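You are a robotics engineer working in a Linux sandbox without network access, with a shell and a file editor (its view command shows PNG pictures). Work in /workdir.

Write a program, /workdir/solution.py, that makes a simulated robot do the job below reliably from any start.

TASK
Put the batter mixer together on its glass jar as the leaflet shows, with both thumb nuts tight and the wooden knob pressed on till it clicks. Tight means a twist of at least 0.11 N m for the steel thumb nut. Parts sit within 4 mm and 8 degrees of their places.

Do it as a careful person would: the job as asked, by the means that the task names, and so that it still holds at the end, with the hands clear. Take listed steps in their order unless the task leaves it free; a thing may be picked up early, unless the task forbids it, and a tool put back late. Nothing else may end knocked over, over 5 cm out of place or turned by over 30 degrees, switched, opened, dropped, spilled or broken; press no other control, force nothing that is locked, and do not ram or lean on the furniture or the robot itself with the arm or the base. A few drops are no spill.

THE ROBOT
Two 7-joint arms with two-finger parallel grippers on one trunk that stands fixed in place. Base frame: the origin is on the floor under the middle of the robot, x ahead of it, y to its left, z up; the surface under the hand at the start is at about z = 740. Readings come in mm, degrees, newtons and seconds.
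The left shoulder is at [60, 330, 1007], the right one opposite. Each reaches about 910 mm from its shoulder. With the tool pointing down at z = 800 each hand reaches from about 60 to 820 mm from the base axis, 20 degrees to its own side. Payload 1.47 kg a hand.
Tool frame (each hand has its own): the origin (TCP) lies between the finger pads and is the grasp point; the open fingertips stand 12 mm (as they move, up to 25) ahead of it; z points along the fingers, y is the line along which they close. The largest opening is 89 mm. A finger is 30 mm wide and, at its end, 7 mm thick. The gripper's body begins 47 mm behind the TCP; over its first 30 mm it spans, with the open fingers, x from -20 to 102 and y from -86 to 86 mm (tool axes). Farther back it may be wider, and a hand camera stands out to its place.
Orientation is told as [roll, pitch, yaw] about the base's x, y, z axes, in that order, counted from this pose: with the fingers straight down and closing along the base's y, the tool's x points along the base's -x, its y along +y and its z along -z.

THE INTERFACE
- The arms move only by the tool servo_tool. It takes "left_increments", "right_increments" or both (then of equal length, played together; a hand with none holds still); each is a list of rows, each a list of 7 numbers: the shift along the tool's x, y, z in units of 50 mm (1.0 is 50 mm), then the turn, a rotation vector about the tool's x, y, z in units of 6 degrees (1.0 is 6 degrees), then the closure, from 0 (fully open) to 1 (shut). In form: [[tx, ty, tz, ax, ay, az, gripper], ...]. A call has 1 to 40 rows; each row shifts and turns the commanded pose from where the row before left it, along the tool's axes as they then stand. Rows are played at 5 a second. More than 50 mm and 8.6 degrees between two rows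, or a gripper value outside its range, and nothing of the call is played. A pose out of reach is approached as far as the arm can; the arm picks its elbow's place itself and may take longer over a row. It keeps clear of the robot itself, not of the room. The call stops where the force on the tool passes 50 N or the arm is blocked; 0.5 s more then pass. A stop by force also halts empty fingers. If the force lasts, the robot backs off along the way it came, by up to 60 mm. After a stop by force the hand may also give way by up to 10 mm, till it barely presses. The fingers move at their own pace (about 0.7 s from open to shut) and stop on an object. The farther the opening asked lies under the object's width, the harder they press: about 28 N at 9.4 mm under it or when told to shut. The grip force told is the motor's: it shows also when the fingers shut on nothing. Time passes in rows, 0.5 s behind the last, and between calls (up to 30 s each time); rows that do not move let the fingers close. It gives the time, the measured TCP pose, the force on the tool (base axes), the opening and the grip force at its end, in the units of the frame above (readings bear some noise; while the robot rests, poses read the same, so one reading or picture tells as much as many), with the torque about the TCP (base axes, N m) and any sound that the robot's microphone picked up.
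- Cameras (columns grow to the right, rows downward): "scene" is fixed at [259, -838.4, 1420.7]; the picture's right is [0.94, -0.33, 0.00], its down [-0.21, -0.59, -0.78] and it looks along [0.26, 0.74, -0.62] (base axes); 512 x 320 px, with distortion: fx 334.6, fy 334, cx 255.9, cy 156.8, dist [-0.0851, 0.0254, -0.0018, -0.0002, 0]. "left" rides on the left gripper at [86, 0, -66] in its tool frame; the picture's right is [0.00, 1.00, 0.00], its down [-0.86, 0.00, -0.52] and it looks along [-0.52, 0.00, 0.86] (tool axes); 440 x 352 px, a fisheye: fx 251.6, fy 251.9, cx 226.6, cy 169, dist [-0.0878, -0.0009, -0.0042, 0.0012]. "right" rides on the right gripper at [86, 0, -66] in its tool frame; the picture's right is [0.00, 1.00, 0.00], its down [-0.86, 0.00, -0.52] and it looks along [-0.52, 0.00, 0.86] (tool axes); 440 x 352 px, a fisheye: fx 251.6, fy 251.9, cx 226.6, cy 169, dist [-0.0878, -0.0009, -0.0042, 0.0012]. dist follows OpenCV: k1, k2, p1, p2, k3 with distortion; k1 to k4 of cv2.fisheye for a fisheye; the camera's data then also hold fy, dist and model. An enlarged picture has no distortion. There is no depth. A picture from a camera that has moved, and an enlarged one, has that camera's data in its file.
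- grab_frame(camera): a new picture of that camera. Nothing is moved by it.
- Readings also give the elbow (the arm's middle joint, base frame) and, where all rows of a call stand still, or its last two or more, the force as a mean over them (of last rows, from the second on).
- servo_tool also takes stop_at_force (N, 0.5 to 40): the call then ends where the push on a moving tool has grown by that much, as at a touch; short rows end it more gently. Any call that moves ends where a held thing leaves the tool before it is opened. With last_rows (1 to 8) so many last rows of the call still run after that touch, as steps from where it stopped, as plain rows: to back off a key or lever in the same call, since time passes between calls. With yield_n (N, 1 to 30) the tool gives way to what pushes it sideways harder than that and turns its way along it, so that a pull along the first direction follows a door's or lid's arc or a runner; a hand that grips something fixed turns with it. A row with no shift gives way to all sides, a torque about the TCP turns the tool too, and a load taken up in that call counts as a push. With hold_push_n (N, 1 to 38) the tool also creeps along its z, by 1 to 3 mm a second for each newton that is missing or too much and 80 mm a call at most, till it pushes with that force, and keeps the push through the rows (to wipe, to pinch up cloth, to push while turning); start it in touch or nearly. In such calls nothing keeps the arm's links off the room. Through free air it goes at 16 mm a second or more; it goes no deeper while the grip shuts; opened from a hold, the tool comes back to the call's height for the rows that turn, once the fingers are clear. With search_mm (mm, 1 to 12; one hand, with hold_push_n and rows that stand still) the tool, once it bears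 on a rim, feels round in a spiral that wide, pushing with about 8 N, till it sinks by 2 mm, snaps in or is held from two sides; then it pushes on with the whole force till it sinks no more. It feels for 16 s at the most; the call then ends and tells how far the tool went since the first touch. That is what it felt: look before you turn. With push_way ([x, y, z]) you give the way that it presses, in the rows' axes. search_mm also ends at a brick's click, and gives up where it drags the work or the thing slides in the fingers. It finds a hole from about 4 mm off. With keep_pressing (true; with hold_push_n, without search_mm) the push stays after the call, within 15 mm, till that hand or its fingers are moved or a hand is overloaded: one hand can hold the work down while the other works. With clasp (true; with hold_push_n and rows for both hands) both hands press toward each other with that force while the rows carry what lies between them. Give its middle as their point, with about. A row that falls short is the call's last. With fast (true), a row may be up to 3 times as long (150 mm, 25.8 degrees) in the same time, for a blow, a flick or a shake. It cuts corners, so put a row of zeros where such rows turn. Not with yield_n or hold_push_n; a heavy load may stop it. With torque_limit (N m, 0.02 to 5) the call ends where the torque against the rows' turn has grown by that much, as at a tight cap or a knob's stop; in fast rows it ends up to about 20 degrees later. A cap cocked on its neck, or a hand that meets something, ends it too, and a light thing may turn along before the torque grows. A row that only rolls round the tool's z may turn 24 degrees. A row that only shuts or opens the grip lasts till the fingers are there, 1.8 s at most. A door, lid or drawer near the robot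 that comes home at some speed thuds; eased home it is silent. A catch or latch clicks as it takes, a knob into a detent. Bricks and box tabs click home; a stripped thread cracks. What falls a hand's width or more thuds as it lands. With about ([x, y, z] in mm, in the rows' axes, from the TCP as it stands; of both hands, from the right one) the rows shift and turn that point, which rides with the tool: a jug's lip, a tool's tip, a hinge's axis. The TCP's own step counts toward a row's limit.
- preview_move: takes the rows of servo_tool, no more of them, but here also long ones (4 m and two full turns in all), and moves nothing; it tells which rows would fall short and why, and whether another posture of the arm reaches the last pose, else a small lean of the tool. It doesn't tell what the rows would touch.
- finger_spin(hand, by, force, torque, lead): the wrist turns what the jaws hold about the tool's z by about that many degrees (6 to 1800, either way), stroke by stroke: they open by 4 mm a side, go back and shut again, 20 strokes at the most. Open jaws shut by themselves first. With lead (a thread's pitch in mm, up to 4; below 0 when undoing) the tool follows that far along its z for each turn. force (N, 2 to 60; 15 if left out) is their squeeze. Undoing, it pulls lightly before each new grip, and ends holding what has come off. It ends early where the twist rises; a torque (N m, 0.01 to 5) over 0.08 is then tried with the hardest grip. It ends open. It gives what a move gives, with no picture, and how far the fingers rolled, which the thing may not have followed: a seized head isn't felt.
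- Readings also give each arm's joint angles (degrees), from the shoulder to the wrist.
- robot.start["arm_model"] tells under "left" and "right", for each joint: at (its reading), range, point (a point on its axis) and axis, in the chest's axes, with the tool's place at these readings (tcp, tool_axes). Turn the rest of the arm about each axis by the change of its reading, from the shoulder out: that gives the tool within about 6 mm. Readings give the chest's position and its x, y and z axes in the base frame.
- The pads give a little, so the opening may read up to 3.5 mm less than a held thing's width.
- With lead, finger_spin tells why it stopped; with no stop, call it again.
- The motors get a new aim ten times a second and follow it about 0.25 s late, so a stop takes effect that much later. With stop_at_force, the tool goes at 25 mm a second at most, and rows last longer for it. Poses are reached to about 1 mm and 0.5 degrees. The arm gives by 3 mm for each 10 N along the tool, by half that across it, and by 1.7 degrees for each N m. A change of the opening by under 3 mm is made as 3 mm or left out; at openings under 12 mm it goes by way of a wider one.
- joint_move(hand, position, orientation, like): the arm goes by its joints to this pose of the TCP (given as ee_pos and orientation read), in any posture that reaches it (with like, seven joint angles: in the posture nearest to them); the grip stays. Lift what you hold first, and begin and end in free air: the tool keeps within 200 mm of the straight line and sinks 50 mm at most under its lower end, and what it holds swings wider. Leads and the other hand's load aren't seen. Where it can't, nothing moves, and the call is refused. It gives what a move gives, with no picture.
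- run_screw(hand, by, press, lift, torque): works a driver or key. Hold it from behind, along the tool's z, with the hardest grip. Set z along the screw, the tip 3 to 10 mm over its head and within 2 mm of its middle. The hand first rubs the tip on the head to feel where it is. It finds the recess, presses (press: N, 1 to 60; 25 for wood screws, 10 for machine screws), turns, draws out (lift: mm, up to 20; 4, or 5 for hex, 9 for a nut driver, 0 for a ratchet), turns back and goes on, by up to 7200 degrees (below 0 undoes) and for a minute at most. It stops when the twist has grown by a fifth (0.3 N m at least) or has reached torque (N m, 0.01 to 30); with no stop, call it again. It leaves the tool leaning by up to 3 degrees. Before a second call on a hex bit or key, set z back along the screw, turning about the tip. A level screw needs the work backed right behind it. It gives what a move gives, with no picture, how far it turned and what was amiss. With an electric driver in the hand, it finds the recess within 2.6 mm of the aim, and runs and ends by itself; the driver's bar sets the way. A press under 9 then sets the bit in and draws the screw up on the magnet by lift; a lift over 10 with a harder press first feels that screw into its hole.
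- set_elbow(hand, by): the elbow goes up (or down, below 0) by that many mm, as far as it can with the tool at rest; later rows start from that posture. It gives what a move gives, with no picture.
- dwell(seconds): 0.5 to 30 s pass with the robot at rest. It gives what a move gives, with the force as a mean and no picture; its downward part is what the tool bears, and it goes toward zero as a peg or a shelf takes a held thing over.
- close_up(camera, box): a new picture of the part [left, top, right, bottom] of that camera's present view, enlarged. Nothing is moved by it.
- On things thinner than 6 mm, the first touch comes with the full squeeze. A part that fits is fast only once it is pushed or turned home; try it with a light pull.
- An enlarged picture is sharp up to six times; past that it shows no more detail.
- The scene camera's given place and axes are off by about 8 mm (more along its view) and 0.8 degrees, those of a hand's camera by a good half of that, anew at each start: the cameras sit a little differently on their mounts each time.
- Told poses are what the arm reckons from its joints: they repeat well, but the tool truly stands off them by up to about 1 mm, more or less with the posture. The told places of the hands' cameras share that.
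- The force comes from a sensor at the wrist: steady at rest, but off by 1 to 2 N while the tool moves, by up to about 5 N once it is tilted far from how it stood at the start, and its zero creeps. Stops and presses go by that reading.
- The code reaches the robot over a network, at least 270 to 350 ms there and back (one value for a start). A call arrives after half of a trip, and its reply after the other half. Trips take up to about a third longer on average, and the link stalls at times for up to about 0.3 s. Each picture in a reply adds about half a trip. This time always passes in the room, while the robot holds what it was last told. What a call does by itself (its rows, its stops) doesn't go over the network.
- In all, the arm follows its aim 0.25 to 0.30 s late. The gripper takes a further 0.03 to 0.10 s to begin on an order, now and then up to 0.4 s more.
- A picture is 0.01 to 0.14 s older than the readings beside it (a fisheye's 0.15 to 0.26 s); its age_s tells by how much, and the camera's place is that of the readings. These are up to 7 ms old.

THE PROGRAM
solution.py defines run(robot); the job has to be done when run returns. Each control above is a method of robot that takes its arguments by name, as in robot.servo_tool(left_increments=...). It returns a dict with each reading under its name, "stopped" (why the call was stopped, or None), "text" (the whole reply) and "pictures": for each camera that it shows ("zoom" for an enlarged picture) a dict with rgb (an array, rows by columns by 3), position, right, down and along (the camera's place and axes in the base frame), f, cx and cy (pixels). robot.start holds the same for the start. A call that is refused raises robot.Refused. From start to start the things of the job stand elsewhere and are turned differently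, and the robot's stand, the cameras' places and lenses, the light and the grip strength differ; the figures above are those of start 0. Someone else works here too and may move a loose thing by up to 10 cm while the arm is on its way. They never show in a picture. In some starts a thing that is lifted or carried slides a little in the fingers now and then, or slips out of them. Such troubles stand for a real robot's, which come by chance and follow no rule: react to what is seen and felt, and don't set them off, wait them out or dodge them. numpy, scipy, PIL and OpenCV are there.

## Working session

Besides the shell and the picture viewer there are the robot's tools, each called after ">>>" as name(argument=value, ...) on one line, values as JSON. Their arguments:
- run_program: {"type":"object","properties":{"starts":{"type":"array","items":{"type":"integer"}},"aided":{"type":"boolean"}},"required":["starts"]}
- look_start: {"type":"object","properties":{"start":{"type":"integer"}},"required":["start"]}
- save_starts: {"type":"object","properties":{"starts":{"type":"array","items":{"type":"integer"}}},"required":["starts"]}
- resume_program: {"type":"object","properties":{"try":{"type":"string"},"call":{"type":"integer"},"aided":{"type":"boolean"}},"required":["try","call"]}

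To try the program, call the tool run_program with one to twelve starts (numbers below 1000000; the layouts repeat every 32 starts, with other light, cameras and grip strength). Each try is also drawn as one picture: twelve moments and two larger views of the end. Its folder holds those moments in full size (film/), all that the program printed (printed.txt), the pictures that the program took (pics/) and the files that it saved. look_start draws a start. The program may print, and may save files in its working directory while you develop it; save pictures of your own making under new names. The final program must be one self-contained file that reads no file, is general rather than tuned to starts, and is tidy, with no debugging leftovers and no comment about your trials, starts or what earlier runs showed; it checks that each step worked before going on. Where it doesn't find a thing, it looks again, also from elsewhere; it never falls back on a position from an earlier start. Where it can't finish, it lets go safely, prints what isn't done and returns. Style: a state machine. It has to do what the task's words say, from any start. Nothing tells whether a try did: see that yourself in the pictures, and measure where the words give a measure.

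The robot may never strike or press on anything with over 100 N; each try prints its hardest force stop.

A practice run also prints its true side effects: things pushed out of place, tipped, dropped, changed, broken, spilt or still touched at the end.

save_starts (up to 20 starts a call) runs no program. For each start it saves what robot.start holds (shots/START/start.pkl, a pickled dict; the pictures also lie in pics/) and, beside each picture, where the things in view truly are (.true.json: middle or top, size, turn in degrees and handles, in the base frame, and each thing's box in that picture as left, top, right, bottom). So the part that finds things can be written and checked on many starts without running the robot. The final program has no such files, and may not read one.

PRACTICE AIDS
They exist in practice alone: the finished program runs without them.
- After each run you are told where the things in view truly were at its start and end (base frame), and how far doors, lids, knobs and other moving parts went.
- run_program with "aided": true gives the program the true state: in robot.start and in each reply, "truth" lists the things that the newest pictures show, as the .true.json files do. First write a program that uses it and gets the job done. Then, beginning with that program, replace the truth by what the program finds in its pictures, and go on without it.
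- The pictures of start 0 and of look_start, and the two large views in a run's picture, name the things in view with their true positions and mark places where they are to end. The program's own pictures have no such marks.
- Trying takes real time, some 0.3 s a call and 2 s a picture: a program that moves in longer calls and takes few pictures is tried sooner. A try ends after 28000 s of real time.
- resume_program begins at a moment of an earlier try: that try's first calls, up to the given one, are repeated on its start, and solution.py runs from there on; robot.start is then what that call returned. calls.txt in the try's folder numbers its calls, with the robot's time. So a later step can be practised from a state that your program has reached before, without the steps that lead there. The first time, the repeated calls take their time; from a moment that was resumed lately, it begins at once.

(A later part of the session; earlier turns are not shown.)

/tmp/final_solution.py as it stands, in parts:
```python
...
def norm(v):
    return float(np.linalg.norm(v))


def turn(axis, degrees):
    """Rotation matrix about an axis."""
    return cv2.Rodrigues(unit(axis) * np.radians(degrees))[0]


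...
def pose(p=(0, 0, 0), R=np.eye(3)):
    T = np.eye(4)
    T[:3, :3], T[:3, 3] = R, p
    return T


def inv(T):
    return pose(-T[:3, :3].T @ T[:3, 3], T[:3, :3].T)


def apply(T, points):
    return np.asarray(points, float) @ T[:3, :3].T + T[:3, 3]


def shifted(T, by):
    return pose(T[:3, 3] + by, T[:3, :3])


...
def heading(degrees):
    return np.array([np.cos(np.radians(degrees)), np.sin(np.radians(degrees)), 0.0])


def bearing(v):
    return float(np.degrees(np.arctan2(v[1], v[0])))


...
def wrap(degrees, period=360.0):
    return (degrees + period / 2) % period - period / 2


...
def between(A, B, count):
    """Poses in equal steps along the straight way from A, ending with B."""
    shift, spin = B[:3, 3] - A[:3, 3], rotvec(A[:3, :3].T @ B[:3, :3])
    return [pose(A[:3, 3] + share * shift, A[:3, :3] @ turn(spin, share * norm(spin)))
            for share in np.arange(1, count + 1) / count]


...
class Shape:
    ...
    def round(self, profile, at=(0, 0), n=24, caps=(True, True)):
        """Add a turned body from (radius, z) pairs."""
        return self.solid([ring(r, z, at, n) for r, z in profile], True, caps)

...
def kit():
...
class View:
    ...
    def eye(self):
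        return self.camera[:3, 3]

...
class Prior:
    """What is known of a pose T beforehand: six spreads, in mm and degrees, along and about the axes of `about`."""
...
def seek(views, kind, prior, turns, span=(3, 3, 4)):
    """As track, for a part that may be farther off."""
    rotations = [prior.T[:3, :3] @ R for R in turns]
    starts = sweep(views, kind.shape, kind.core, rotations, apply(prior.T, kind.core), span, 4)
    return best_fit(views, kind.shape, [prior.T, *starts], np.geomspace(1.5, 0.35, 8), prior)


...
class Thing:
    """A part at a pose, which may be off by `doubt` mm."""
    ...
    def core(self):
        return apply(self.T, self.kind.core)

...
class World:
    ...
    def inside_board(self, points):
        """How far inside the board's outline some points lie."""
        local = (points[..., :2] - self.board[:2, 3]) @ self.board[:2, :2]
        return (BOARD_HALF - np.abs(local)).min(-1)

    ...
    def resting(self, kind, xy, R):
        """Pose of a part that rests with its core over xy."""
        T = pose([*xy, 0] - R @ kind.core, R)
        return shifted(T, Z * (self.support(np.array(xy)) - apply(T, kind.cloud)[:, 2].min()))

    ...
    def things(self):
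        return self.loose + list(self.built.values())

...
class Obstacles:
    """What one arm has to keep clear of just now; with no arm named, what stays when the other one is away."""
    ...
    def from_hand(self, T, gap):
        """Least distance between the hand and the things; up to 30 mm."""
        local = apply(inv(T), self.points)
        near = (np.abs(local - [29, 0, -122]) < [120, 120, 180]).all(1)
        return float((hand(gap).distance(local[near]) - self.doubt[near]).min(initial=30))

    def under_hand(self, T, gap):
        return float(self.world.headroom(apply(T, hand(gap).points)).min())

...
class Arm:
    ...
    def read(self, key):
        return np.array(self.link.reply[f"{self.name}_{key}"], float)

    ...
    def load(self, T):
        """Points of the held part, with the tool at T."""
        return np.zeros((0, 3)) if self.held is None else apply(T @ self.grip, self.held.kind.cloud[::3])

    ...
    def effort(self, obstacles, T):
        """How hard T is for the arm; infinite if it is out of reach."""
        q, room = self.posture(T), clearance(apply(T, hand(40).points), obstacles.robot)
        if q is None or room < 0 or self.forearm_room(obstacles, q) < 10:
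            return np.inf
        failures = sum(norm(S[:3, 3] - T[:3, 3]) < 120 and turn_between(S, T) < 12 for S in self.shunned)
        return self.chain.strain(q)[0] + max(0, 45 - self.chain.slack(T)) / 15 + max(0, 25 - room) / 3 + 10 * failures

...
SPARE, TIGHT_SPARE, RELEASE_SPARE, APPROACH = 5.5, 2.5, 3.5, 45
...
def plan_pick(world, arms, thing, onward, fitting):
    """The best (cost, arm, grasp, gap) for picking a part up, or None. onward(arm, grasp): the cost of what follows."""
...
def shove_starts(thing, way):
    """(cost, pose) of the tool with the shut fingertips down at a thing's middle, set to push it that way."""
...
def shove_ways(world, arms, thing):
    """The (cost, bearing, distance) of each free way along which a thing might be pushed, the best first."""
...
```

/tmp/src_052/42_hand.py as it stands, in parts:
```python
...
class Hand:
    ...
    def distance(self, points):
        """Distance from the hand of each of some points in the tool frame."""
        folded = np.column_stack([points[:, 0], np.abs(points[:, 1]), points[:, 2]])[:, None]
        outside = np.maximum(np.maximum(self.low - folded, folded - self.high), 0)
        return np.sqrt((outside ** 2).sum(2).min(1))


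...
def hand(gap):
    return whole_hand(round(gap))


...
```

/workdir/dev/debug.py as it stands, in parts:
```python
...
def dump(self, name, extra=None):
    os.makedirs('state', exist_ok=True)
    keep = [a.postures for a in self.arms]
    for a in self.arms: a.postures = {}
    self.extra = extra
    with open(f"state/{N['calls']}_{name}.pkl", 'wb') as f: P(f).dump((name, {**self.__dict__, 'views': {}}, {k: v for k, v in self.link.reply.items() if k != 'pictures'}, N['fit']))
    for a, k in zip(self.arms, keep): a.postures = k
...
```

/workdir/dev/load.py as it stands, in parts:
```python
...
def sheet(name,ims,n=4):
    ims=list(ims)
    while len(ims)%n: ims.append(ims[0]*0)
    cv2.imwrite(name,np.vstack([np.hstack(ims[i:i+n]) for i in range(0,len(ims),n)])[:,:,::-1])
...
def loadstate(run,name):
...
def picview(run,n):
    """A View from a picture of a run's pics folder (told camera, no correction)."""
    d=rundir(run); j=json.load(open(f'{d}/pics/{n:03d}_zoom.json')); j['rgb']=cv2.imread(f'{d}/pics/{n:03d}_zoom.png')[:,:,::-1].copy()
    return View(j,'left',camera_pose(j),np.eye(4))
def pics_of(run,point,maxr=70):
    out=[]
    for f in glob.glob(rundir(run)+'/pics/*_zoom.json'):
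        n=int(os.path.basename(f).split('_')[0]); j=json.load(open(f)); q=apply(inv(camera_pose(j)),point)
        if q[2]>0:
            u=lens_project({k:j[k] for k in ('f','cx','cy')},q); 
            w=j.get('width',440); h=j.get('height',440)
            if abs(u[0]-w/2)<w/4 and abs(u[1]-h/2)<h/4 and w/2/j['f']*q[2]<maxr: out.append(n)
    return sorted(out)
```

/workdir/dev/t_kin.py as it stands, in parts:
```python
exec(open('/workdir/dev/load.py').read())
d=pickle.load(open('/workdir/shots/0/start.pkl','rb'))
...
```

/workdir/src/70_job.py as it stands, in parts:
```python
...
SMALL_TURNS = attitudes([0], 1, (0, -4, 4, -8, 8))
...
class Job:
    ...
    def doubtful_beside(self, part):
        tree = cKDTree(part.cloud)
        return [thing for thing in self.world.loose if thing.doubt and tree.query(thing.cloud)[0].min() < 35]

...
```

```bash
cd /workdir; cat src/60_grasp.py; sed -n '285,443p' runs/055_start132/calls.txt | awk '{printf "%s:%s ", $1, substr($4,1,5)} END {print ""}'; ls runs/055_start132/pics | grep png | sort -n | tail -5
```

```text
# ---------------------------------------------------------------- grasps

SPARE, TIGHT_SPARE, RELEASE_SPARE, APPROACH = 5.5, 2.5, 3.5, 45
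REST_TILTS = {"beater": {98: 0, 70: 6, 50: 12}, "knob": {0: 0, 80: 3, 102: 9}}


class Grasp:
    """The tool's pose T on a part that is `width` wide there. With `fits` the fingers end over its seat."""

    def __init__(self, T, width, cost, fits):
        self.T, self.width, self.cost, self.fits = T, width, cost, fits


class Hold:
    """A place where the jaws can take a part across its axis, between two heights.

    widths: the part's width for each bearing of the tool. floor: how low the fingers may reach.
    proud: how far before the axis the pads meet it. deepest: how far past that the fingertips may reach.
    weakness: what it counts against the hold that it is not a firm one.
    """

    def __init__(self, widths, low, high, floor, pitches, at=(0, 0), offsets=(-12, -6, 0, 6, 12),
                 proud=0, deepest=18, weakness=0):
        line = np.linspace(-0.5, 0.5, 21) * (high - low)
        self.grasps, groups = [], []
        for group, (pitch, offset, side) in enumerate(itertools.product(pitches, offsets, widths)):
            R = downward(side, pitch)
            middle = [*at, (low + high) / 2] - proud * np.sign(pitch) * heading(side)
            for bite in range(-3, deepest + 1):
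                covered = (np.abs(line * R[2, 0] - offset) < PAD_HALF - 2) & (bite - line * R[2, 2] > 0.7)
                overlap = covered.mean() * (high - low)
                if overlap > 4:
                    tip = middle + R @ [offset, 0, bite]
                    cost = 5 * max(0, 1 - overlap / min(high - low, 16)) + 0.12 * (18 - bite) + 0.06 * abs(offset)
                    self.grasps.append(Grasp(pose(tip - R[:, 2] * tip_length(widths[side]), R), widths[side],
                                             cost + weakness, tip[2] - PAD_HALF * abs(R[2, 0]) >= floor))
                    groups.append(group)
        self.groups = np.array(groups)
        self.costs = np.array([grasp.cost for grasp in self.grasps])
        self.fits = np.array([grasp.fits for grasp in self.grasps])
        self.poses = np.array([grasp.T for grasp in self.grasps])
        corners = list(itertools.product((-PAD_HALF, PAD_HALF), (-1, 1), (0, SPARE + 7)))
        self.corners = np.array([apply(grasp.T, [[x, y * (grasp.width / 2 + out), tip_length(grasp.width)]
                                                 for x, y, out in corners])
                                 for grasp in self.grasps])

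    def usable(self, T, world, fitting):
        """The deepest grasp of each group that comes from above and keeps the fingertips off the table."""
        up = T[2, :3] @ self.poses[:, :3, :3]
        good = (up[:, 2] < -0.52) & (np.abs(up[:, 1]) < 0.42) & (self.fits | (not fitting))
        good &= world.headroom(apply(T, self.corners)).min(1) > 1.6
        order = np.flatnonzero(good)[np.argsort(self.costs[good])]
        return [self.grasps[i] for i in order[np.unique(self.groups[order], return_index=True)[1]]]


STEEP, LEVEL, ANY_WAY = range(-30, 31, 15), (*range(-120, -59, 15), *range(60, 121, 15)), range(-135, 136, 15)


def around(width, count, phase=0.0):
    return {phase + 360 * i / count: width for i in range(count)}


@functools.cache
def shaft_hold():
    """The square end of its shaft, by which a beater is stood in its socket."""
    return Hold(around(6, 4), 108, 122, 106.5, STEEP, offsets=(-6, 0, 6))


@functools.cache
def holds(name):
    """The holds by which a kind of part is picked up.

    A beater is taken across its cage, by the upper two wires or by one; by its shaft only to lay it elsewhere.
    The crank is taken by its two ends only to turn it over.
    """
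    if name == "crank":
        return [Hold(around(22, 2), 0, CRANK_THICK, 1.8, range(-45, 46, 15), (-8, 0)),
                Hold(around(69.8, 2, 90), 0, CRANK_THICK, np.inf, range(-165, 181, 15), weakness=3)]
    if name == "beater":
        return [Hold(around(43.2, 4), 32, 58, 0, LEVEL),
                Hold(around(31.3, 4, 45), 32, 58, 0, LEVEL, proud=14.2),
                Hold(around(31.3, 4, 45), 32, 58, 0, LEVEL, proud=14.2, deepest=9),
                Hold(around(2.7, 4), 32, 58, 0, (-105, -90, -75, 75, 90, 105), offsets=(-6, 0, 6),
                     proud=20.1, deepest=9, weakness=1.5),
                Hold(around(8.8, 12), 85, 107, np.inf, LEVEL, offsets=(0,), weakness=5)]
    return [Hold(*{
        "plate": (around(10, 24), 8, 26, 8, STEEP, AXLE),
        "brass gear": (around(24.8, BRASS_TEETH, BRASS_PHASE + 90 + 180 / BRASS_TEETH), 0, GEAR_THICK, 1.8, ANY_WAY),
        "red gear": (around(18, 24), 14, 36, 18, range(-90, 91, 15)),
        "bridge": (around(BRIDGE_WIDTH, 2), 0, BRIDGE_THICK, 1.5, STEEP),
        "thumb nut": (around(NUT_WIDTH, 12, 15), NUT_COLLAR, NUT_THICK, 2, ANY_WAY),
        "knob": (around(25, 24), 21, 31, 4, ANY_WAY),
    }[name])]


def is_standing_beater(thing):
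    return thing.kind.name == "beater" and angle(thing.T[:3, 2], Z) < 50


def tilt_cost(T):
    return (angle(T[:3, 2], -Z) / 28) ** 2


def cramp_cost(room):
    return 0.5 * max(0, 7 - room) + 2 * max(0, 2 - room)


def passes(grip, width, grasp):
    """(cost, grasp) for each quarter turn of a grasp on a beater's shaft that keeps clear of the hand that holds it."""
    turned = [pose(R=turn(Z, quarter)) @ grasp.T for quarter in QUARTERS]
    rooms = [hand(width + 20).distance(apply(grip @ T, hand(24).points)).min() for T in turned]
    return [(max(0, 30 - room) / 6, Grasp(T, grasp.width, 0, True)) for room, T in zip(rooms, turned) if room > 6]


def plan_pick(world, arms, thing, onward, fitting):
    """The best (cost, arm, grasp, gap) for picking a part up, or None. onward(arm, grasp): the cost of what follows."""
    obstacles, options, found = Obstacles(world, None, thing), [], []
    offered = [shaft_hold()] if is_standing_beater(thing) else holds(thing.kind.name)
    for grasp in (grasp for hold in offered for grasp in hold.usable(thing.T, world, fitting)):
        T = thing.T @ grasp.T
        if max(arm.chain.slack(T) for arm in arms) < LEAST_SLACK:
            continue
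        for spare, cost in ((SPARE, 0), (TIGHT_SPARE, 2)):
            gap = grasp.width + 2 * spare
            way = [shifted(T, -share * APPROACH * along) for along in (T[:3, 2], -Z) for share in (0.5, 1)]
            room = min(obstacles.from_hand(S, gap) for S in (T, *way))
            from_part = hand(gap).distance(apply(inv(grasp.T), thing.kind.cloud)).min()
            if room > 0.3 and from_part > 1.5 and obstacles.under_hand(T, gap) > 1.2:
                options.append((cost + grasp.cost + tilt_cost(T) + 8 * T[2, 1] ** 2 + cramp_cost(room), grasp, gap))
            if room > 3:
                break
    for cost, grasp, gap in sorted(options, key=first):
        if found and cost + 6 * (len(found) >= 16) > min(map(first, found)):
            break
        T = thing.T @ grasp.T
        for arm in arms:
            if arm.chain.slack(T) >= LEAST_SLACK:
                total = cost + onward(arm, grasp) + 0.5 * arm.dice.random()
                total += arm.effort(obstacles, T) if total < np.inf else 0
                if total < np.inf and arm.posture(T @ pose([0, 0, -APPROACH])) is not None:
                    found.append((total, arm, grasp, gap))
    return min(found, key=first, default=None)


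def best_landing(arm, obstacles, options, width, rise, need):
    """The best (cost, pose) among some for the tool to set a part down at; (inf, None) if none has the room needed."""
    gap, best, tried = max(width + 2 * RELEASE_SPARE, 15), (np.inf, None), 0
    options = [(cost + tilt_cost(T), T) for cost, T in options if T[2, 2] < -0.52 and arm.chain.slack(T) >= LEAST_SLACK]
    for cost, T in sorted(options, key=first):
        if cost > best[0] or tried >= 12:
            break
        room = min(obstacles.from_hand(S, gap) for S in (T, shifted(T, Z * rise / 2), T @ pose([0, 0, -20])))
        if room > need and arm.posture(shifted(T, Z * rise)) is not None:
            tried += 1
            best = min(best, (cost + cramp_cost(room) + arm.effort(obstacles, T), T), key=first)
    return best


def rest_options(world, spots, kind, grip, width):
    """(cost, pose) of the tool for laying a part down so that it is easier to take again.

    Each tilt at which it may be let go has its cost; it drops from there into the nearest way of lying.
    """
    upright = 180 - np.degrees(np.arctan2(grip[0, 2], grip[2, 2]))
    tilts = REST_TILTS.get(kind.name, {0: 0, 30: 3, 90: 12, 102: 13})
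    options = []
    for (cost, spot), side, tilt, sign in itertools.product(spots, range(0, 360, 30), tilts, (-1, 1)):
        lean = wrap(upright + sign * tilt)
        if abs(lean) < 58 and (tilt or sign > 0):
            rest = world.resting(kind, spot, downward(side, lean) @ grip[:3, :3])
            T = rest @ inv(grip)
            drop = max(0, 1.5 - world.headroom(apply(T, hand(width + 2 * RELEASE_SPARE).points)).min())
            facing = angle(rest[:3, 2] * [1, 1, 0], -X) / 30 * (tilt >= 80 and kind.name != "beater")
            if drop < 10:
                options.append((cost + tilts[tilt] + 0.5 * drop + facing, shifted(T, Z * drop)))
    return options


def shove_starts(thing, way):
    """(cost, pose) of the tool with the shut fingertips down at a thing's middle, set to push it that way."""
    leans = (0, -20, 20, -40, 40)
    for side, lean, roll, aside in itertools.product(range(0, 360, 30), leans, leans[:3], (0, -8, 8)):
        R = downward(bearing(way) + side, lean) @ turn(X, roll)
        T = pose(thing.core + aside * np.cross(Z, way) - tip_length(0) * R[:, 2], R)
        T = shifted(T, Z * (thing.cloud[:, 2].min() + 2.5 - apply(T, fingertips(0))[:, 2].min()))
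        yield tilt_cost(T) + abs(aside) / 4 + 2 * abs(R[:, 0] @ way), T


def shove_ways(world, arms, thing):
    """The (cost, bearing, distance) of each free way along which a thing might be pushed, the best first."""
    obstacles, cloud, ways = Obstacles(world, None, thing), thing.cloud, []
    tall = cKDTree(obstacles.points[obstacles.points[:, 2] > world.table + 45, :2])
    for side, far in itertools.product(range(0, 360, 15), (45, 80)):
        path = np.vstack([cloud + distance * heading(side) for distance in np.arange(far, 9, -7)])
        end = path[:len(cloud)]
        free = obstacles.from_points(path) > 2.5 and world.sunk(path) < 4
        if free and (heading(side)[0] > 0 or world.inside_board(end).min() > 0):
            reach = min(norm((end.mean(0) - arm.chain.shoulder)[:2]) for arm in arms)
            cost = max(0, 110 - tall.query(end[:, :2])[0].min()) / 10 + max(0, reach - 560) / 20 + far / 40
            ways.append((cost + max(0, 20 - np.abs(world.inside_board(end)).min()) / 5, side, far))
    return sorted(ways)


def plan_shove(world, arms, thing):
    """The (arm, start, end) with which shut fingers push a thing to where it can be picked up, or None."""
    obstacles, others = Obstacles(world, None, thing), copy.copy(world)
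    others.loose = [other for other in world.loose if other is not thing]
    for _, side, far in shove_ways(world, arms, thing)[:16]:
        way, moved = heading(side), Thing(thing.kind, shifted(thing.T, far * heading(side)))
        if plan_pick(others, arms, moved, lambda arm, grasp: 0, False) is None:
            continue
        for _, T in sorted(shove_starts(thing, way), key=first):
            behind = (shifted(T, -back * way) for back in itertools.count(10, 2))
            start = next(S for S in behind if hand(0).distance(apply(inv(S), thing.cloud)).min() > 5)
            end = shifted(start, (far + 5) * way)
            path = [shifted(start, APPROACH * Z), shifted(start, 20 * Z), start, *between(start, end, 5)]
            if all(obstacles.under_hand(S, 0) > 1.2 and obstacles.from_hand(S, 0) > 2 for S in path):
                for arm in arms:
                    if all(arm.effort(obstacles, S) < np.inf for S in (path[0], start, end)):
                        return arm, start, end
    return None


285:close 286:servo 287:servo 288:close 289:close 290:servo 291:close 292:close 293:servo 294:servo 295:close 296:servo 297:servo 298:servo 299:servo 300:servo 301:servo 302:close 303:servo 304:servo 305:servo 306:servo 307:close 308:close 309:servo 310:servo 311:servo 312:servo 313:servo 314:servo 315:servo 316:servo 317:close 318:close 319:servo 320:close 321:close 322:servo 323:servo 324:close 325:servo 326:servo 327:servo 328:close 329:servo 330:servo 331:servo 332:close 333:servo 334:servo 335:close 336:servo 337:close 338:joint 339:close 340:servo 341:close 342:servo 343:close 344:servo 345:close 346:servo 347:close 348:servo 349:close 350:servo 351:close 352:servo 353:servo 354:close 355:servo 356:close 357:servo 358:close 359:servo 360:close 361:servo 362:close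 363:servo 364:close 365:servo 366:servo 367:close 368:servo 369:servo 370:servo 371:servo 372:close 373:servo 374:close 375:servo 376:servo 377:servo 378:close 379:servo 380:servo 381:servo 382:close 383:servo 384:servo 385:servo 386:servo 387:close 388:servo 389:close 390:servo 391:servo 392:servo 393:close 394:servo 395:close 396:servo 397:servo 398:servo 399:servo 400:close 401:servo 402:close 403:servo 404:servo 405:servo 406:servo 407:close 408:servo 409:close 410:servo 411:servo 412:servo 413:servo 414:close 415:close 416:servo 417:servo 418:servo 419:servo 420:close 421:close 422:servo 423:servo 424:servo 425:close 426:close 427:servo 428:servo 429:servo 430:close 431:servo 432:servo 433:servo 434:servo 435:servo 436:servo 437:servo 438:servo 439:servo 440:servo 441:servo 442:servo 443:servo 
472_zoom.png
473_zoom.png
477_zoom.png
478_zoom.png
483_zoom.png
```

View /workdir/runs/055_start132/film.png

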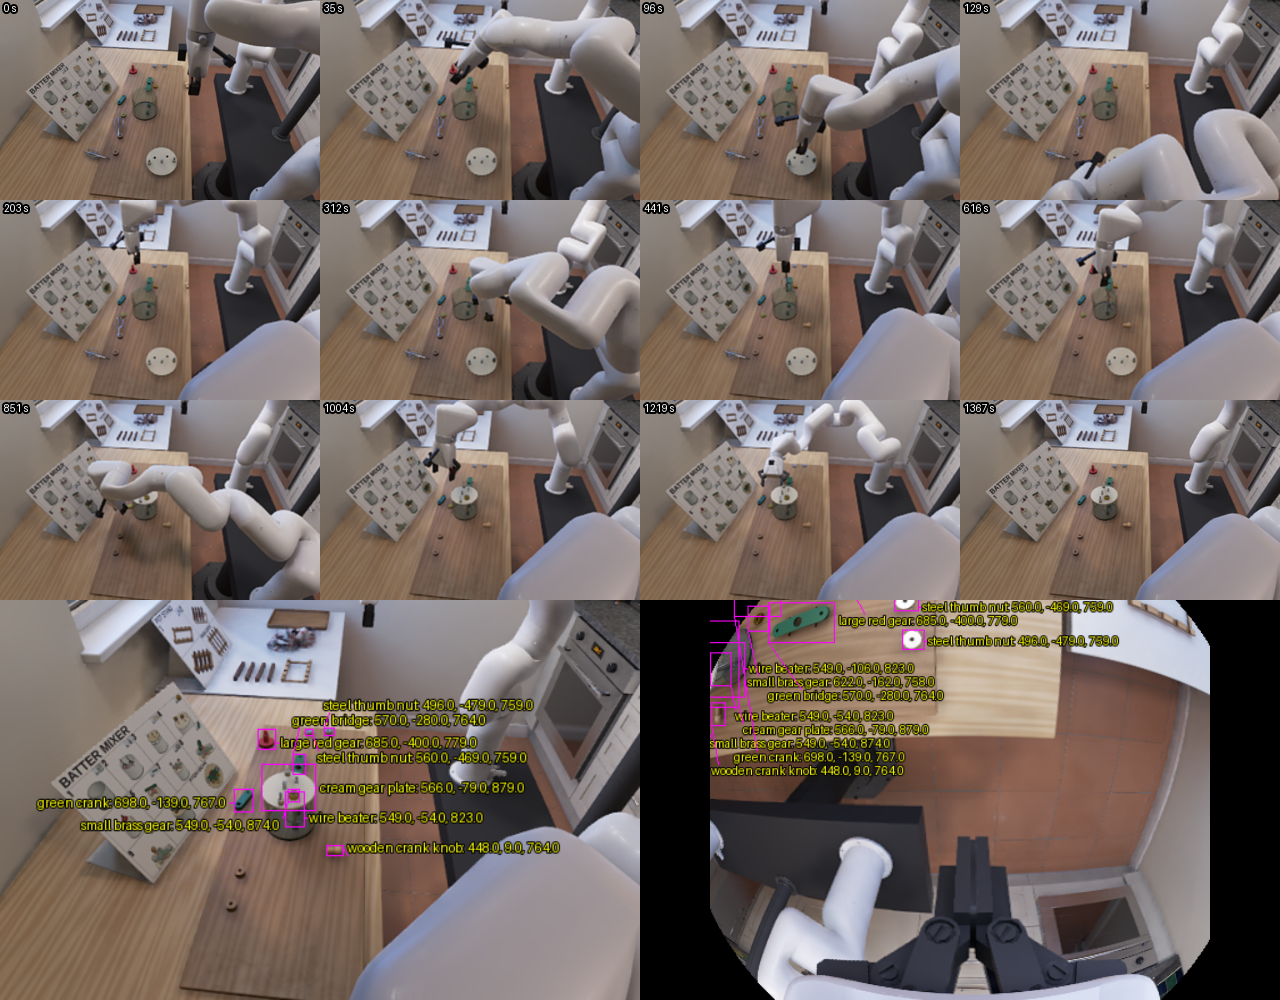

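```bash
cd /workdir; export OMP_NUM_THREADS=1; cat > /tmp/t10.py <<'E'
exec(open('/workdir/dev/load.py').read())
d='/workdir/runs/055_start132'
ns=sorted(int(os.path.basename(f).split('_')[0]) for f in glob.glob(d+'/pics/*_zoom.json'))
ims=[]
for n in ns[-42:]:
    v=picview('055_start132',n); h,w=v.rgb.shape[:2]
    ray=v.camera[:3,:3]@np.array([(w/2-v.lens['cx'])/v.lens['f'],(h/2-v.lens['cy'])/v.lens['f'],1]); p=v.eye+ray*(758-v.eye[2])/ray[2]
    print(n,p[:2].round(),'eye',v.eye.round(),'r %.0f'%(w/2/v.lens['f']*norm(p-v.eye)))
    if n in ns[-12:]:
        im=cv2.resize(v.rgb,(300,300)); cv2.putText(im,str(n),(4,20),0,.7,(255,255,0),2); ims.append(im)
sheet('/tmp/s132.png',ims)
E
python3 /tmp/t10.py
```

```text
362 [488. -85.] eye [ 701.  -78. 1084.] r 143
363 [459. -45.] eye [ 701.  -78. 1084.] r 55
365 [ 594. -101.] eye [ 491.  -36. 1110.] r 135
366 [572. -64.] eye [ 491.  -36. 1110.] r 49
369 [666. -40.] eye [724.  -4. 935.] r 33
373 [665. -31.] eye [ 666. -178.  985.] r 36
378 [669. -41.] eye [726.  68. 869.] r 24
381 [274. 502.] eye [ 400.  453. 1158.] r 185
383 [526. 504.] eye [ 446.  451. 1161.] r 189
385 [775. 502.] eye [ 601.  452. 1160.] r 186
387 [781. 226.] eye [ 601.  342. 1160.] r 198
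389 [531. 226.] eye [ 447.  341. 1160.] r 202
391 [279. 230.] eye [ 402.  342. 1162.] r 195
393 [279. -21.] eye [ 401.   91. 1158.] r 195
395 [531. -25.] eye [ 446.   91. 1161.] r 203
397 [780. -24.] eye [ 602.   92. 1161.] r 197
400 [ 278. -522.] eye [ 402. -411. 1159.] r 198
402 [ 530. -525.] eye [ 446. -410. 1160.] r 203
405 [ 779. -523.] eye [ 600. -412. 1161.] r 199
407 [ 780. -275.] eye [ 601. -161. 1161.] r 200
409 [ 530. -275.] eye [ 446. -161. 1160.] r 203
411 [ 278. -272.] eye [ 401. -160. 1160.] r 197
414 [642. -99.] eye [746. -96. 918.] r 33
420 [649. -99.] eye [ 647. -206.  936.] r 32
422 [ 649. -102.] eye [ 647. -208.  935.] r 32
426 [ 647. -103.] eye [689. -24. 991.] r 33
431 [ 643. -102.] eye [757. -99. 935.] r 33
436 [ 649. -102.] eye [ 647. -208.  936.] r 32
438 [ 650. -102.] eye [ 647. -176.  974.] r 32
443 [ 647. -104.] eye [689. -25. 991.] r 33
445 [ 647. -103.] eye [690. -25. 992.] r 34
450 [ 649. -102.] eye [ 646. -209.  935.] r 32
453 [ 649. -102.] eye [ 647. -208.  936.] r 32
458 [ 642. -101.] eye [758. -99. 936.] r 33
460 [ 643. -101.] eye [757. -99. 935.] r 33
465 [ 649. -102.] eye [ 648. -208.  936.] r 32
466 [ 649. -102.] eye [ 647. -208.  936.] r 32
472 [ 648. -104.] eye [691. -24. 992.] r 34
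473 [ 648. -103.] eye [691. -24. 992.] r 34
477 [ 649. -102.] eye [ 647. -208.  935.] r 32
478 [ 649. -102.] eye [ 647. -208.  935.] r 32
483 [ 642. -101.] eye [757. -99. 935.] r 33
```

View /tmp/s132.png

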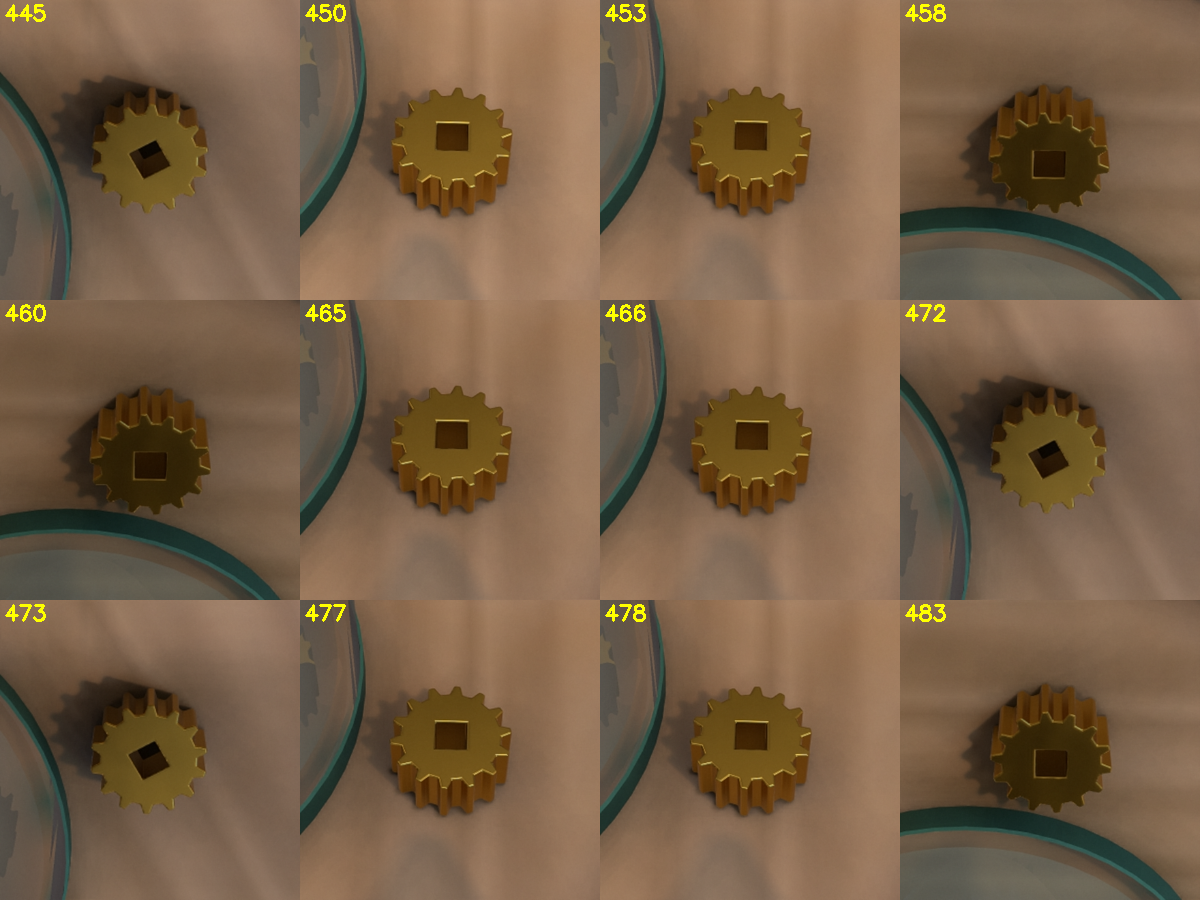

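```bash
cd /workdir; export OMP_NUM_THREADS=1; ls runs/048_start100/state | sort -n | tr '\n' ' ' | cut -c1-900; echo; grep -n "^==" runs/048_start100/log.txt | grep "brass gear 2"; cat src/42_hand.py; cat > /tmp/t11.py <<'E'
exec(open('/workdir/dev/load.py').read())
import re
L=open('/workdir/runs/048_start100/log.txt').read()
n=re.search(r'== #(\d+) .*brass gear 2: plan',L)[1]
job=loadstate('048_start100',n+'_plan'); w=job.world; part=job.part
print([(t.kind.name,t.core.round(),t.doubt) for t in w.things()], w.sheet[:,0].min())
part.T=w.resting(part.kind,(646,-101),turn(Z,1))
print('pick',plan_pick(w,job.arms,part,lambda a,g:0,False))
ways=shove_ways(w,job.arms,part); print([(round(c,1),s,f) for c,s,f in ways])
ob=Obstacles(w,None,part); others=copy.copy(w); others.loose=[o for o in w.loose if o is not part]
for c,side,far in ways:
    way=heading(side); moved=Thing(part.kind,shifted(part.T,far*way))
    ok=plan_pick(others,job.arms,moved,lambda a,g:0,False) is not None
    free=reach=0; best=-99
    for _,T in shove_starts(part,way):
        behind=(shifted(T,-b*way) for b in itertools.count(10,2))
        start=next(S for S in behind if hand(0).distance(apply(inv(S),part.cloud)).min()>5); end=shifted(start,(far+5)*way)
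        path=[shifted(start,APPROACH*Z),shifted(start,20*Z),start,*between(start,end,5)]
        if all(ob.under_hand(S,0)>1.2 and ob.from_hand(S,0)>2 for S in path):
            free+=1; reach+=any(all(a.effort(ob,S)<np.inf for S in (path[0],start,end)) for a in job.arms)
    print(side,far,'pickable after',ok,'free',free,'reach',reach,flush=True)
E
timeout 550 python3 /tmp/t11.py
```

```text
0_survey.pkl 32_calibrate.pkl 82_choose.pkl 82_find.pkl 88_pick.pkl 88_plan.pkl 99_park.pkl 106_choose.pkl 106_find.pkl 118_gauge.pkl 118_plan.pkl 125_pick.pkl 125_plan.pkl 136_hand_over.pkl 153_fit.pkl 166_check.pkl 173_choose.pkl 173_find.pkl 181_gauge.pkl 181_plan.pkl 188_pick.pkl 188_plan.pkl 199_hand_over.pkl 217_fit.pkl 230_check.pkl 237_choose.pkl 237_find.pkl 243_gauge.pkl 243_plan.pkl 251_pick.pkl 251_plan.pkl 261_fit.pkl 262_survey.pkl 294_choose.pkl 294_find.pkl 299_gauge.pkl 299_plan.pkl 309_pick.pkl 309_plan.pkl 319_fit.pkl 342_check.pkl 347_choose.pkl 347_find.pkl 356_gauge.pkl 356_plan.pkl 363_pick.pkl 363_plan.pkl 373_fit.pkl 385_check.pkl 392_choose.pkl 392_find.pkl 400_gauge.pkl 400_plan.pkl 409_pick.pkl 409_plan.pkl 422_fit.pkl 435_check.pkl 446_choose.pkl 446_find.pkl 451_gauge.pkl 451_plan.pkl 458_pick.pkl 458_plan.pkl 468_fit.pkl 488_check.pkl 495_choose.pkl 495_fin

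204:== #392 t=983 real=1432 brass gear 2: choose
205:== #392 t=983 real=1432 brass gear 2: find
207:== #400 t=1004 real=1453 brass gear 2: plan
209:== #400 t=1004 real=1457 brass gear 2: gauge
213:== #409 t=1030 real=1480 brass gear 2: plan
215:== #409 t=1030 real=1484 brass gear 2: pick
220:== #422 t=1062 real=1515 brass gear 2: fit
225:== #435 t=1089 real=1557 brass gear 2: check
# ---------------------------------------------------------------- the hand's own shape

FULL_GAP, PAD_HALF = 88.8, 15


def tip_length(gap):
    """How far the fingertips stand ahead of the TCP."""
    return float(np.interp(gap, [0, 8, 22, 36, 53, 71, 89], [24.2, 25, 25, 24.4, 22.4, 18.3, 12.3]))


class Hand:
    """One half of the hand as boxes in the tool frame, with the jaws at some gap."""

    def __init__(self, gap):
        h, t = gap / 2, tip_length(gap - 12)
        boxes = np.array([
            (-15, 15, h, h + 7, t - 7, t), (-15, 15, h, h + 14, t - 40, t - 7), (-15, 15, h, h + 22, t - 55, t - 38),
            (-16, 16, -1, min(h + 52, 88), -80, t - 52), (-24, 24, -1, 55, -77, -45), (-41, 41, -1, 55, -160, -74),
            (-59, -28, -1, 21, -120, -64), (66, 116, -1, 21, -104, -51), (30, 85, -1, 15, -125, -76),
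            (-50, 50, -1, 50, -270, -160)], float)
        self.low, self.high = boxes[:, ::2], boxes[:, 1::2]
        grid = np.array(list(itertools.product(np.linspace(0, 1, 5), (0, 1), (0, 0.5, 1))))
        half = (self.low[:, None] + grid * (self.high - self.low)[:, None]).reshape(-1, 3)
        self.points = np.vstack([half, half * [1, -1, 1]])

    def distance(self, points):
        """Distance from the hand of each of some points in the tool frame."""
        folded = np.column_stack([points[:, 0], np.abs(points[:, 1]), points[:, 2]])[:, None]
        outside = np.maximum(np.maximum(self.low - folded, folded - self.high), 0)
        return np.sqrt((outside ** 2).sum(2).min(1))


@functools.cache
def whole_hand(gap):
    return Hand(gap)


def hand(gap):
    return whole_hand(round(gap))


def fingertips(gap):
    """Points on the end faces of the fingers."""
    return [[x, side * (gap / 2 + y), tip_length(gap)] for x in range(-PAD_HALF, PAD_HALF + 1, 5)
            for side in (-1, 1) for y in (0, 7)]


@functools.cache
def finger_shape():
    return Shape(50).solid([square(1, z) * [2 * PAD_HALF + 2, 18, 1] + [0, 9, 0] for z in (-70, 0.7)])


def finger_screens(tool, gap):
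    return [(finger_shape(), tool @ pose(R=turn(Z, side)) @ pose([0, gap / 2 + 0.6, tip_length(gap)]))
            for side in (0, 180)]


[('rails', array([ 570., -279.,  756.]), 0.0), ('red gear', array([ 686., -399.,  761.]), 6.0), ('bridge', array([ 570., -278.,  764.]), 0.0), ('crank', array([ 700., -139.,  773.]), 6.0), ('brass gear', array([667., -35., 759.]), 0.0), ('thumb nut', array([ 497., -477.,  762.]), 6.0), ('thumb nut', array([ 563., -467.,  762.]), 6.0), ('knob', array([447.,   8., 764.]), 6.0), ('stand', array([655., 176., 764.]), 6.0), ('stand', array([656.,  91., 765.]), 6.0), ('jar', array([565., -79., 765.]), 0.0), ('beater', array([549., -53., 824.]), 0.0), ('beater', array([ 549., -104.,  824.]), 0.0), ('plate', array([565., -78., 869.]), 0.0), ('brass gear', array([549., -53., 875.]), 0.0)] 752.0249852349971
pick None
[(np.float64(9.7), 270, 80), (np.float64(10.1), 255, 80), (np.float64(10.9), 240, 80), (np.float64(11.8), 270, 45), (np.float64(12.3), 285, 45), (np.float64(12.3), 255, 45), (np.float64(12.9), 240, 45), (np.float64(14.2), 45, 45), (np.float64(14.5), 60, 45), (np.float64(15.0), 75, 80), (np.float64(15.1), 75, 45), (np.float64(15.1), 60, 80), (np.float64(15.6), 90, 45), (np.float64(15.8), 90, 80), (np.float64(16.2), 30, 45), (np.float64(18.3), 15, 45), (np.float64(19.0), 45, 80), (np.float64(19.5), 0, 45), (np.float64(20.9), 30, 80), (np.float64(22.6), 15, 80)]
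270 80 pickable after True free 0 reach 0
255 80 pickable after True free 3 reach 1
240 80 pickable after True free 0 reach 0
270 45 pickable after True free 1 reach 0
285 45 pickable after True free 0 reach 0
255 45 pickable after True free 4 reach 1
240 45 pickable after True free 1 reach 0
45 45 pickable after True free 0 reach 0
60 45 pickable after False free 1 reach 1
75 80 pickable after True free 3 reach 1
75 45 pickable after False free 3 reach 1
60 80 pickable after True free 0 reach 0
90 45 pickable after False free 1 reach 1
90 80 pickable after True free 0 reach 0
30 45 pickable after True free 0 reach 0
15 45 pickable after True free 0 reach 0
45 80 pickable after True free 0 reach 0
0 45 pickable after True free 0 reach 0
30 80 pickable after True free 0 reach 0
15 80 pickable after True free 0 reach 0
```

```bash
cd /workdir; export OMP_NUM_THREADS=1; cat > /tmp/t12.py <<'E'
# scenes in which the wanted part has been moved close to the jar; which have no pick?
exec(open('/workdir/dev/load.py').read())
import re
rng=np.random.default_rng(1); t0=time.time(); out=[]; n=0
cands=[]
for run in sorted(glob.glob('/workdir/runs/04[489]_start*')+glob.glob('/workdir/runs/051_start*')):
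    if not os.path.exists(run+'/log.txt'): continue
    for m in re.finditer(r'== #(\d+) .* (brass gear \d|red gear|thumb nut \d|crank|knob): pick',open(run+'/log.txt').read()):
        if os.path.exists(f'{run}/state/{m[1]}_pick.pkl'): cands.append((os.path.basename(run),m[1]+'_pick'))
while time.time()-t0<200:
    run,st=cands[rng.integers(len(cands))]
    try: job=loadstate(run,st)
    except Exception: continue
    w,part=job.world,job.part; jar=w.built['jar'].core
    ob=Obstacles(w,None,part)
    for _ in range(20):
        xy=part.core[:2]+(heading(rng.random()*360)*rng.uniform(40,100))[:2]
        T=w.resting(part.kind,xy,turn(Z,rng.random()*360)@part.T[:3,:3]); c=apply(T,part.kind.cloud)
        if ob.tree.query(c)[0].min()>6 and norm(xy-jar[:2])>70 and w.inside_board(c).min()>0: break
    else: continue
    n+=1
    if norm(xy-jar[:2])>135: continue
    part.T=T
    for t in job.doubtful_beside(part): t.doubt=0.0
    if plan_pick(w,job.arms,part,lambda a,g:0,False) is None: out.append((run,st,T)); print(run,st,part.kind.name,(xy-jar[:2]).round(),'jar',jar[:2].round(),flush=True)
print(n,'scenes',len(out),'without a pick'); pickle.dump(out,open('/tmp/hemmed.pkl','wb'))
E
cat > /tmp/t13.py <<'E'
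exec(open('/workdir/dev/load.py').read())
run='055_start158'; d='/workdir/runs/'+run
ns=sorted(int(os.path.basename(f).split('_')[0]) for f in glob.glob(d+'/pics/*_zoom.json'))[-42:]
P0=pose([567,20,862],turn(Z,-90)); K=kit()
for i in range(0,42,3):
    W,C,N=[picview(run,n) for n in ns[i:i+3]]
    s,P=seek([W],K['bridged plate'],Prior(P0,(8,8,8,1,1,3)),SMALL_TURNS,(9,9,9))
    C0=P@pose([0,9,44],turn(Z,-90))@pose([23,0,0])
    s2,Cr=seek([C],K['crank'],Prior(C0,(1.5,1.5,1,3,3,10)),SMALL_TURNS)
    s3,Kn=seek([N],K['knob'],Prior(Cr@pose([23,0,14]),(2,2,1,3,3,10)),[np.eye(3)])
    print(ns[i],'eye',W.eye.round(),f'a {s:.2f} {s2:.2f} {s3:.2f} crank {wrap(bearing(Cr[:3,0])-bearing(-P[:3,1])):.1f}','hub',apply(inv(P)@Cr,[-23,0,7]).round(1),'knob',apply(inv(P)@Kn,[0,0,20]).round(1),flush=True)
E
python3 /tmp/t12.py > /tmp/t12.out 2>&1 & python3 /tmp/t13.py; wait; cat /tmp/t12.out
```

```text
755 eye [ 645.   66. 1109.] a 0.48 0.60 0.70 crank -0.8 hub [-0.5  8.8 52. ] knob [ -1.3 -39.   77.7]
759 eye [ 453.  -46. 1087.] a 0.17 0.34 0.21 crank -2.7 hub [ 1.1  5.4 48.5] knob [ -0.1 -40.5  76.8]
783 eye [ 568.  105. 1112.] a 0.36 0.59 0.74 crank -3.7 hub [-2.2  8.3 52.5] knob [ -5.1 -38.9  77.8]
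787 eye [ 568. -116. 1085.] a 0.45 0.60 0.77 crank -4.1 hub [ 0.2  8.5 52. ] knob [ -2.2 -38.8  76.2]
803 eye [ 655.   20. 1111.] a 0.50 0.62 0.75 crank -3.2 hub [-0.4  8.6 53.1] knob [ -2.4 -39.   77.2]
807 eye [ 451.   86. 1086.] a 0.46 0.59 0.76 crank -3.2 hub [-0.6  8.4 52. ] knob [ -2.6 -38.9  76.9]
823 eye [ 653.   22. 1105.] a 0.50 0.62 0.73 crank -2.8 hub [-0.4  8.7 52.9] knob [ -2.2 -38.8  77.3]
827 eye [ 451.   86. 1086.] a 0.46 0.58 0.76 crank -2.9 hub [-1.   8.2 51.8] knob [ -2.7 -39.   76.6]
845 eye [ 657.   19. 1106.] a 0.49 0.62 0.73 crank -2.6 hub [-0.4  8.5 52.9] knob [ -2.  -38.9  77.5]
849 eye [ 502.  -96. 1085.] a 0.46 0.61 0.72 crank -2.1 hub [-0.6  8.2 51.1] knob [ -2.3 -39.1  76.1]
865 eye [ 654.   21. 1106.] a 0.50 0.62 0.73 crank -3.9 hub [-0.4  8.5 53.2] knob [ -3.2 -38.9  77.4]
869 eye [ 499.  -96. 1085.] a 0.28 0.59 0.67 crank -3.6 hub [ 1.4  8.5 51. ] knob [ -1.5 -38.6  76.3]
884 eye [ 654.   21. 1107.] a 0.50 0.62 0.72 crank -1.3 hub [-0.3  8.4 53.1] knob [ -0.9 -39.1  77.6]
888 eye [ 503.  -97. 1086.] a 0.43 0.60 0.74 crank -0.7 hub [-0.8  8.6 50.6] knob [ -1.4 -38.5  76.1]
051_start106 620_pick crank [ 28. -97.] jar [616.  69.]
044_start77 800_pick knob [101.  22.] jar [565.  19.]
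044_start76 286_pick brass gear [ 49. -64.] jar [616.  20.]
051_start115 310_pick brass gear [81.  8.] jar [566.  20.]
049_start7 802_pick thumb nut [ 90. -68.] jar [515.  70.]
044_start69 662_pick knob [ 77. -24.] jar [514.  18.]
044_start77 800_pick knob [91. 13.] jar [565.  19.]
044_start77 800_pick knob [ 28. -80.] jar [565.  19.]
309 scenes 8 without a pick
```

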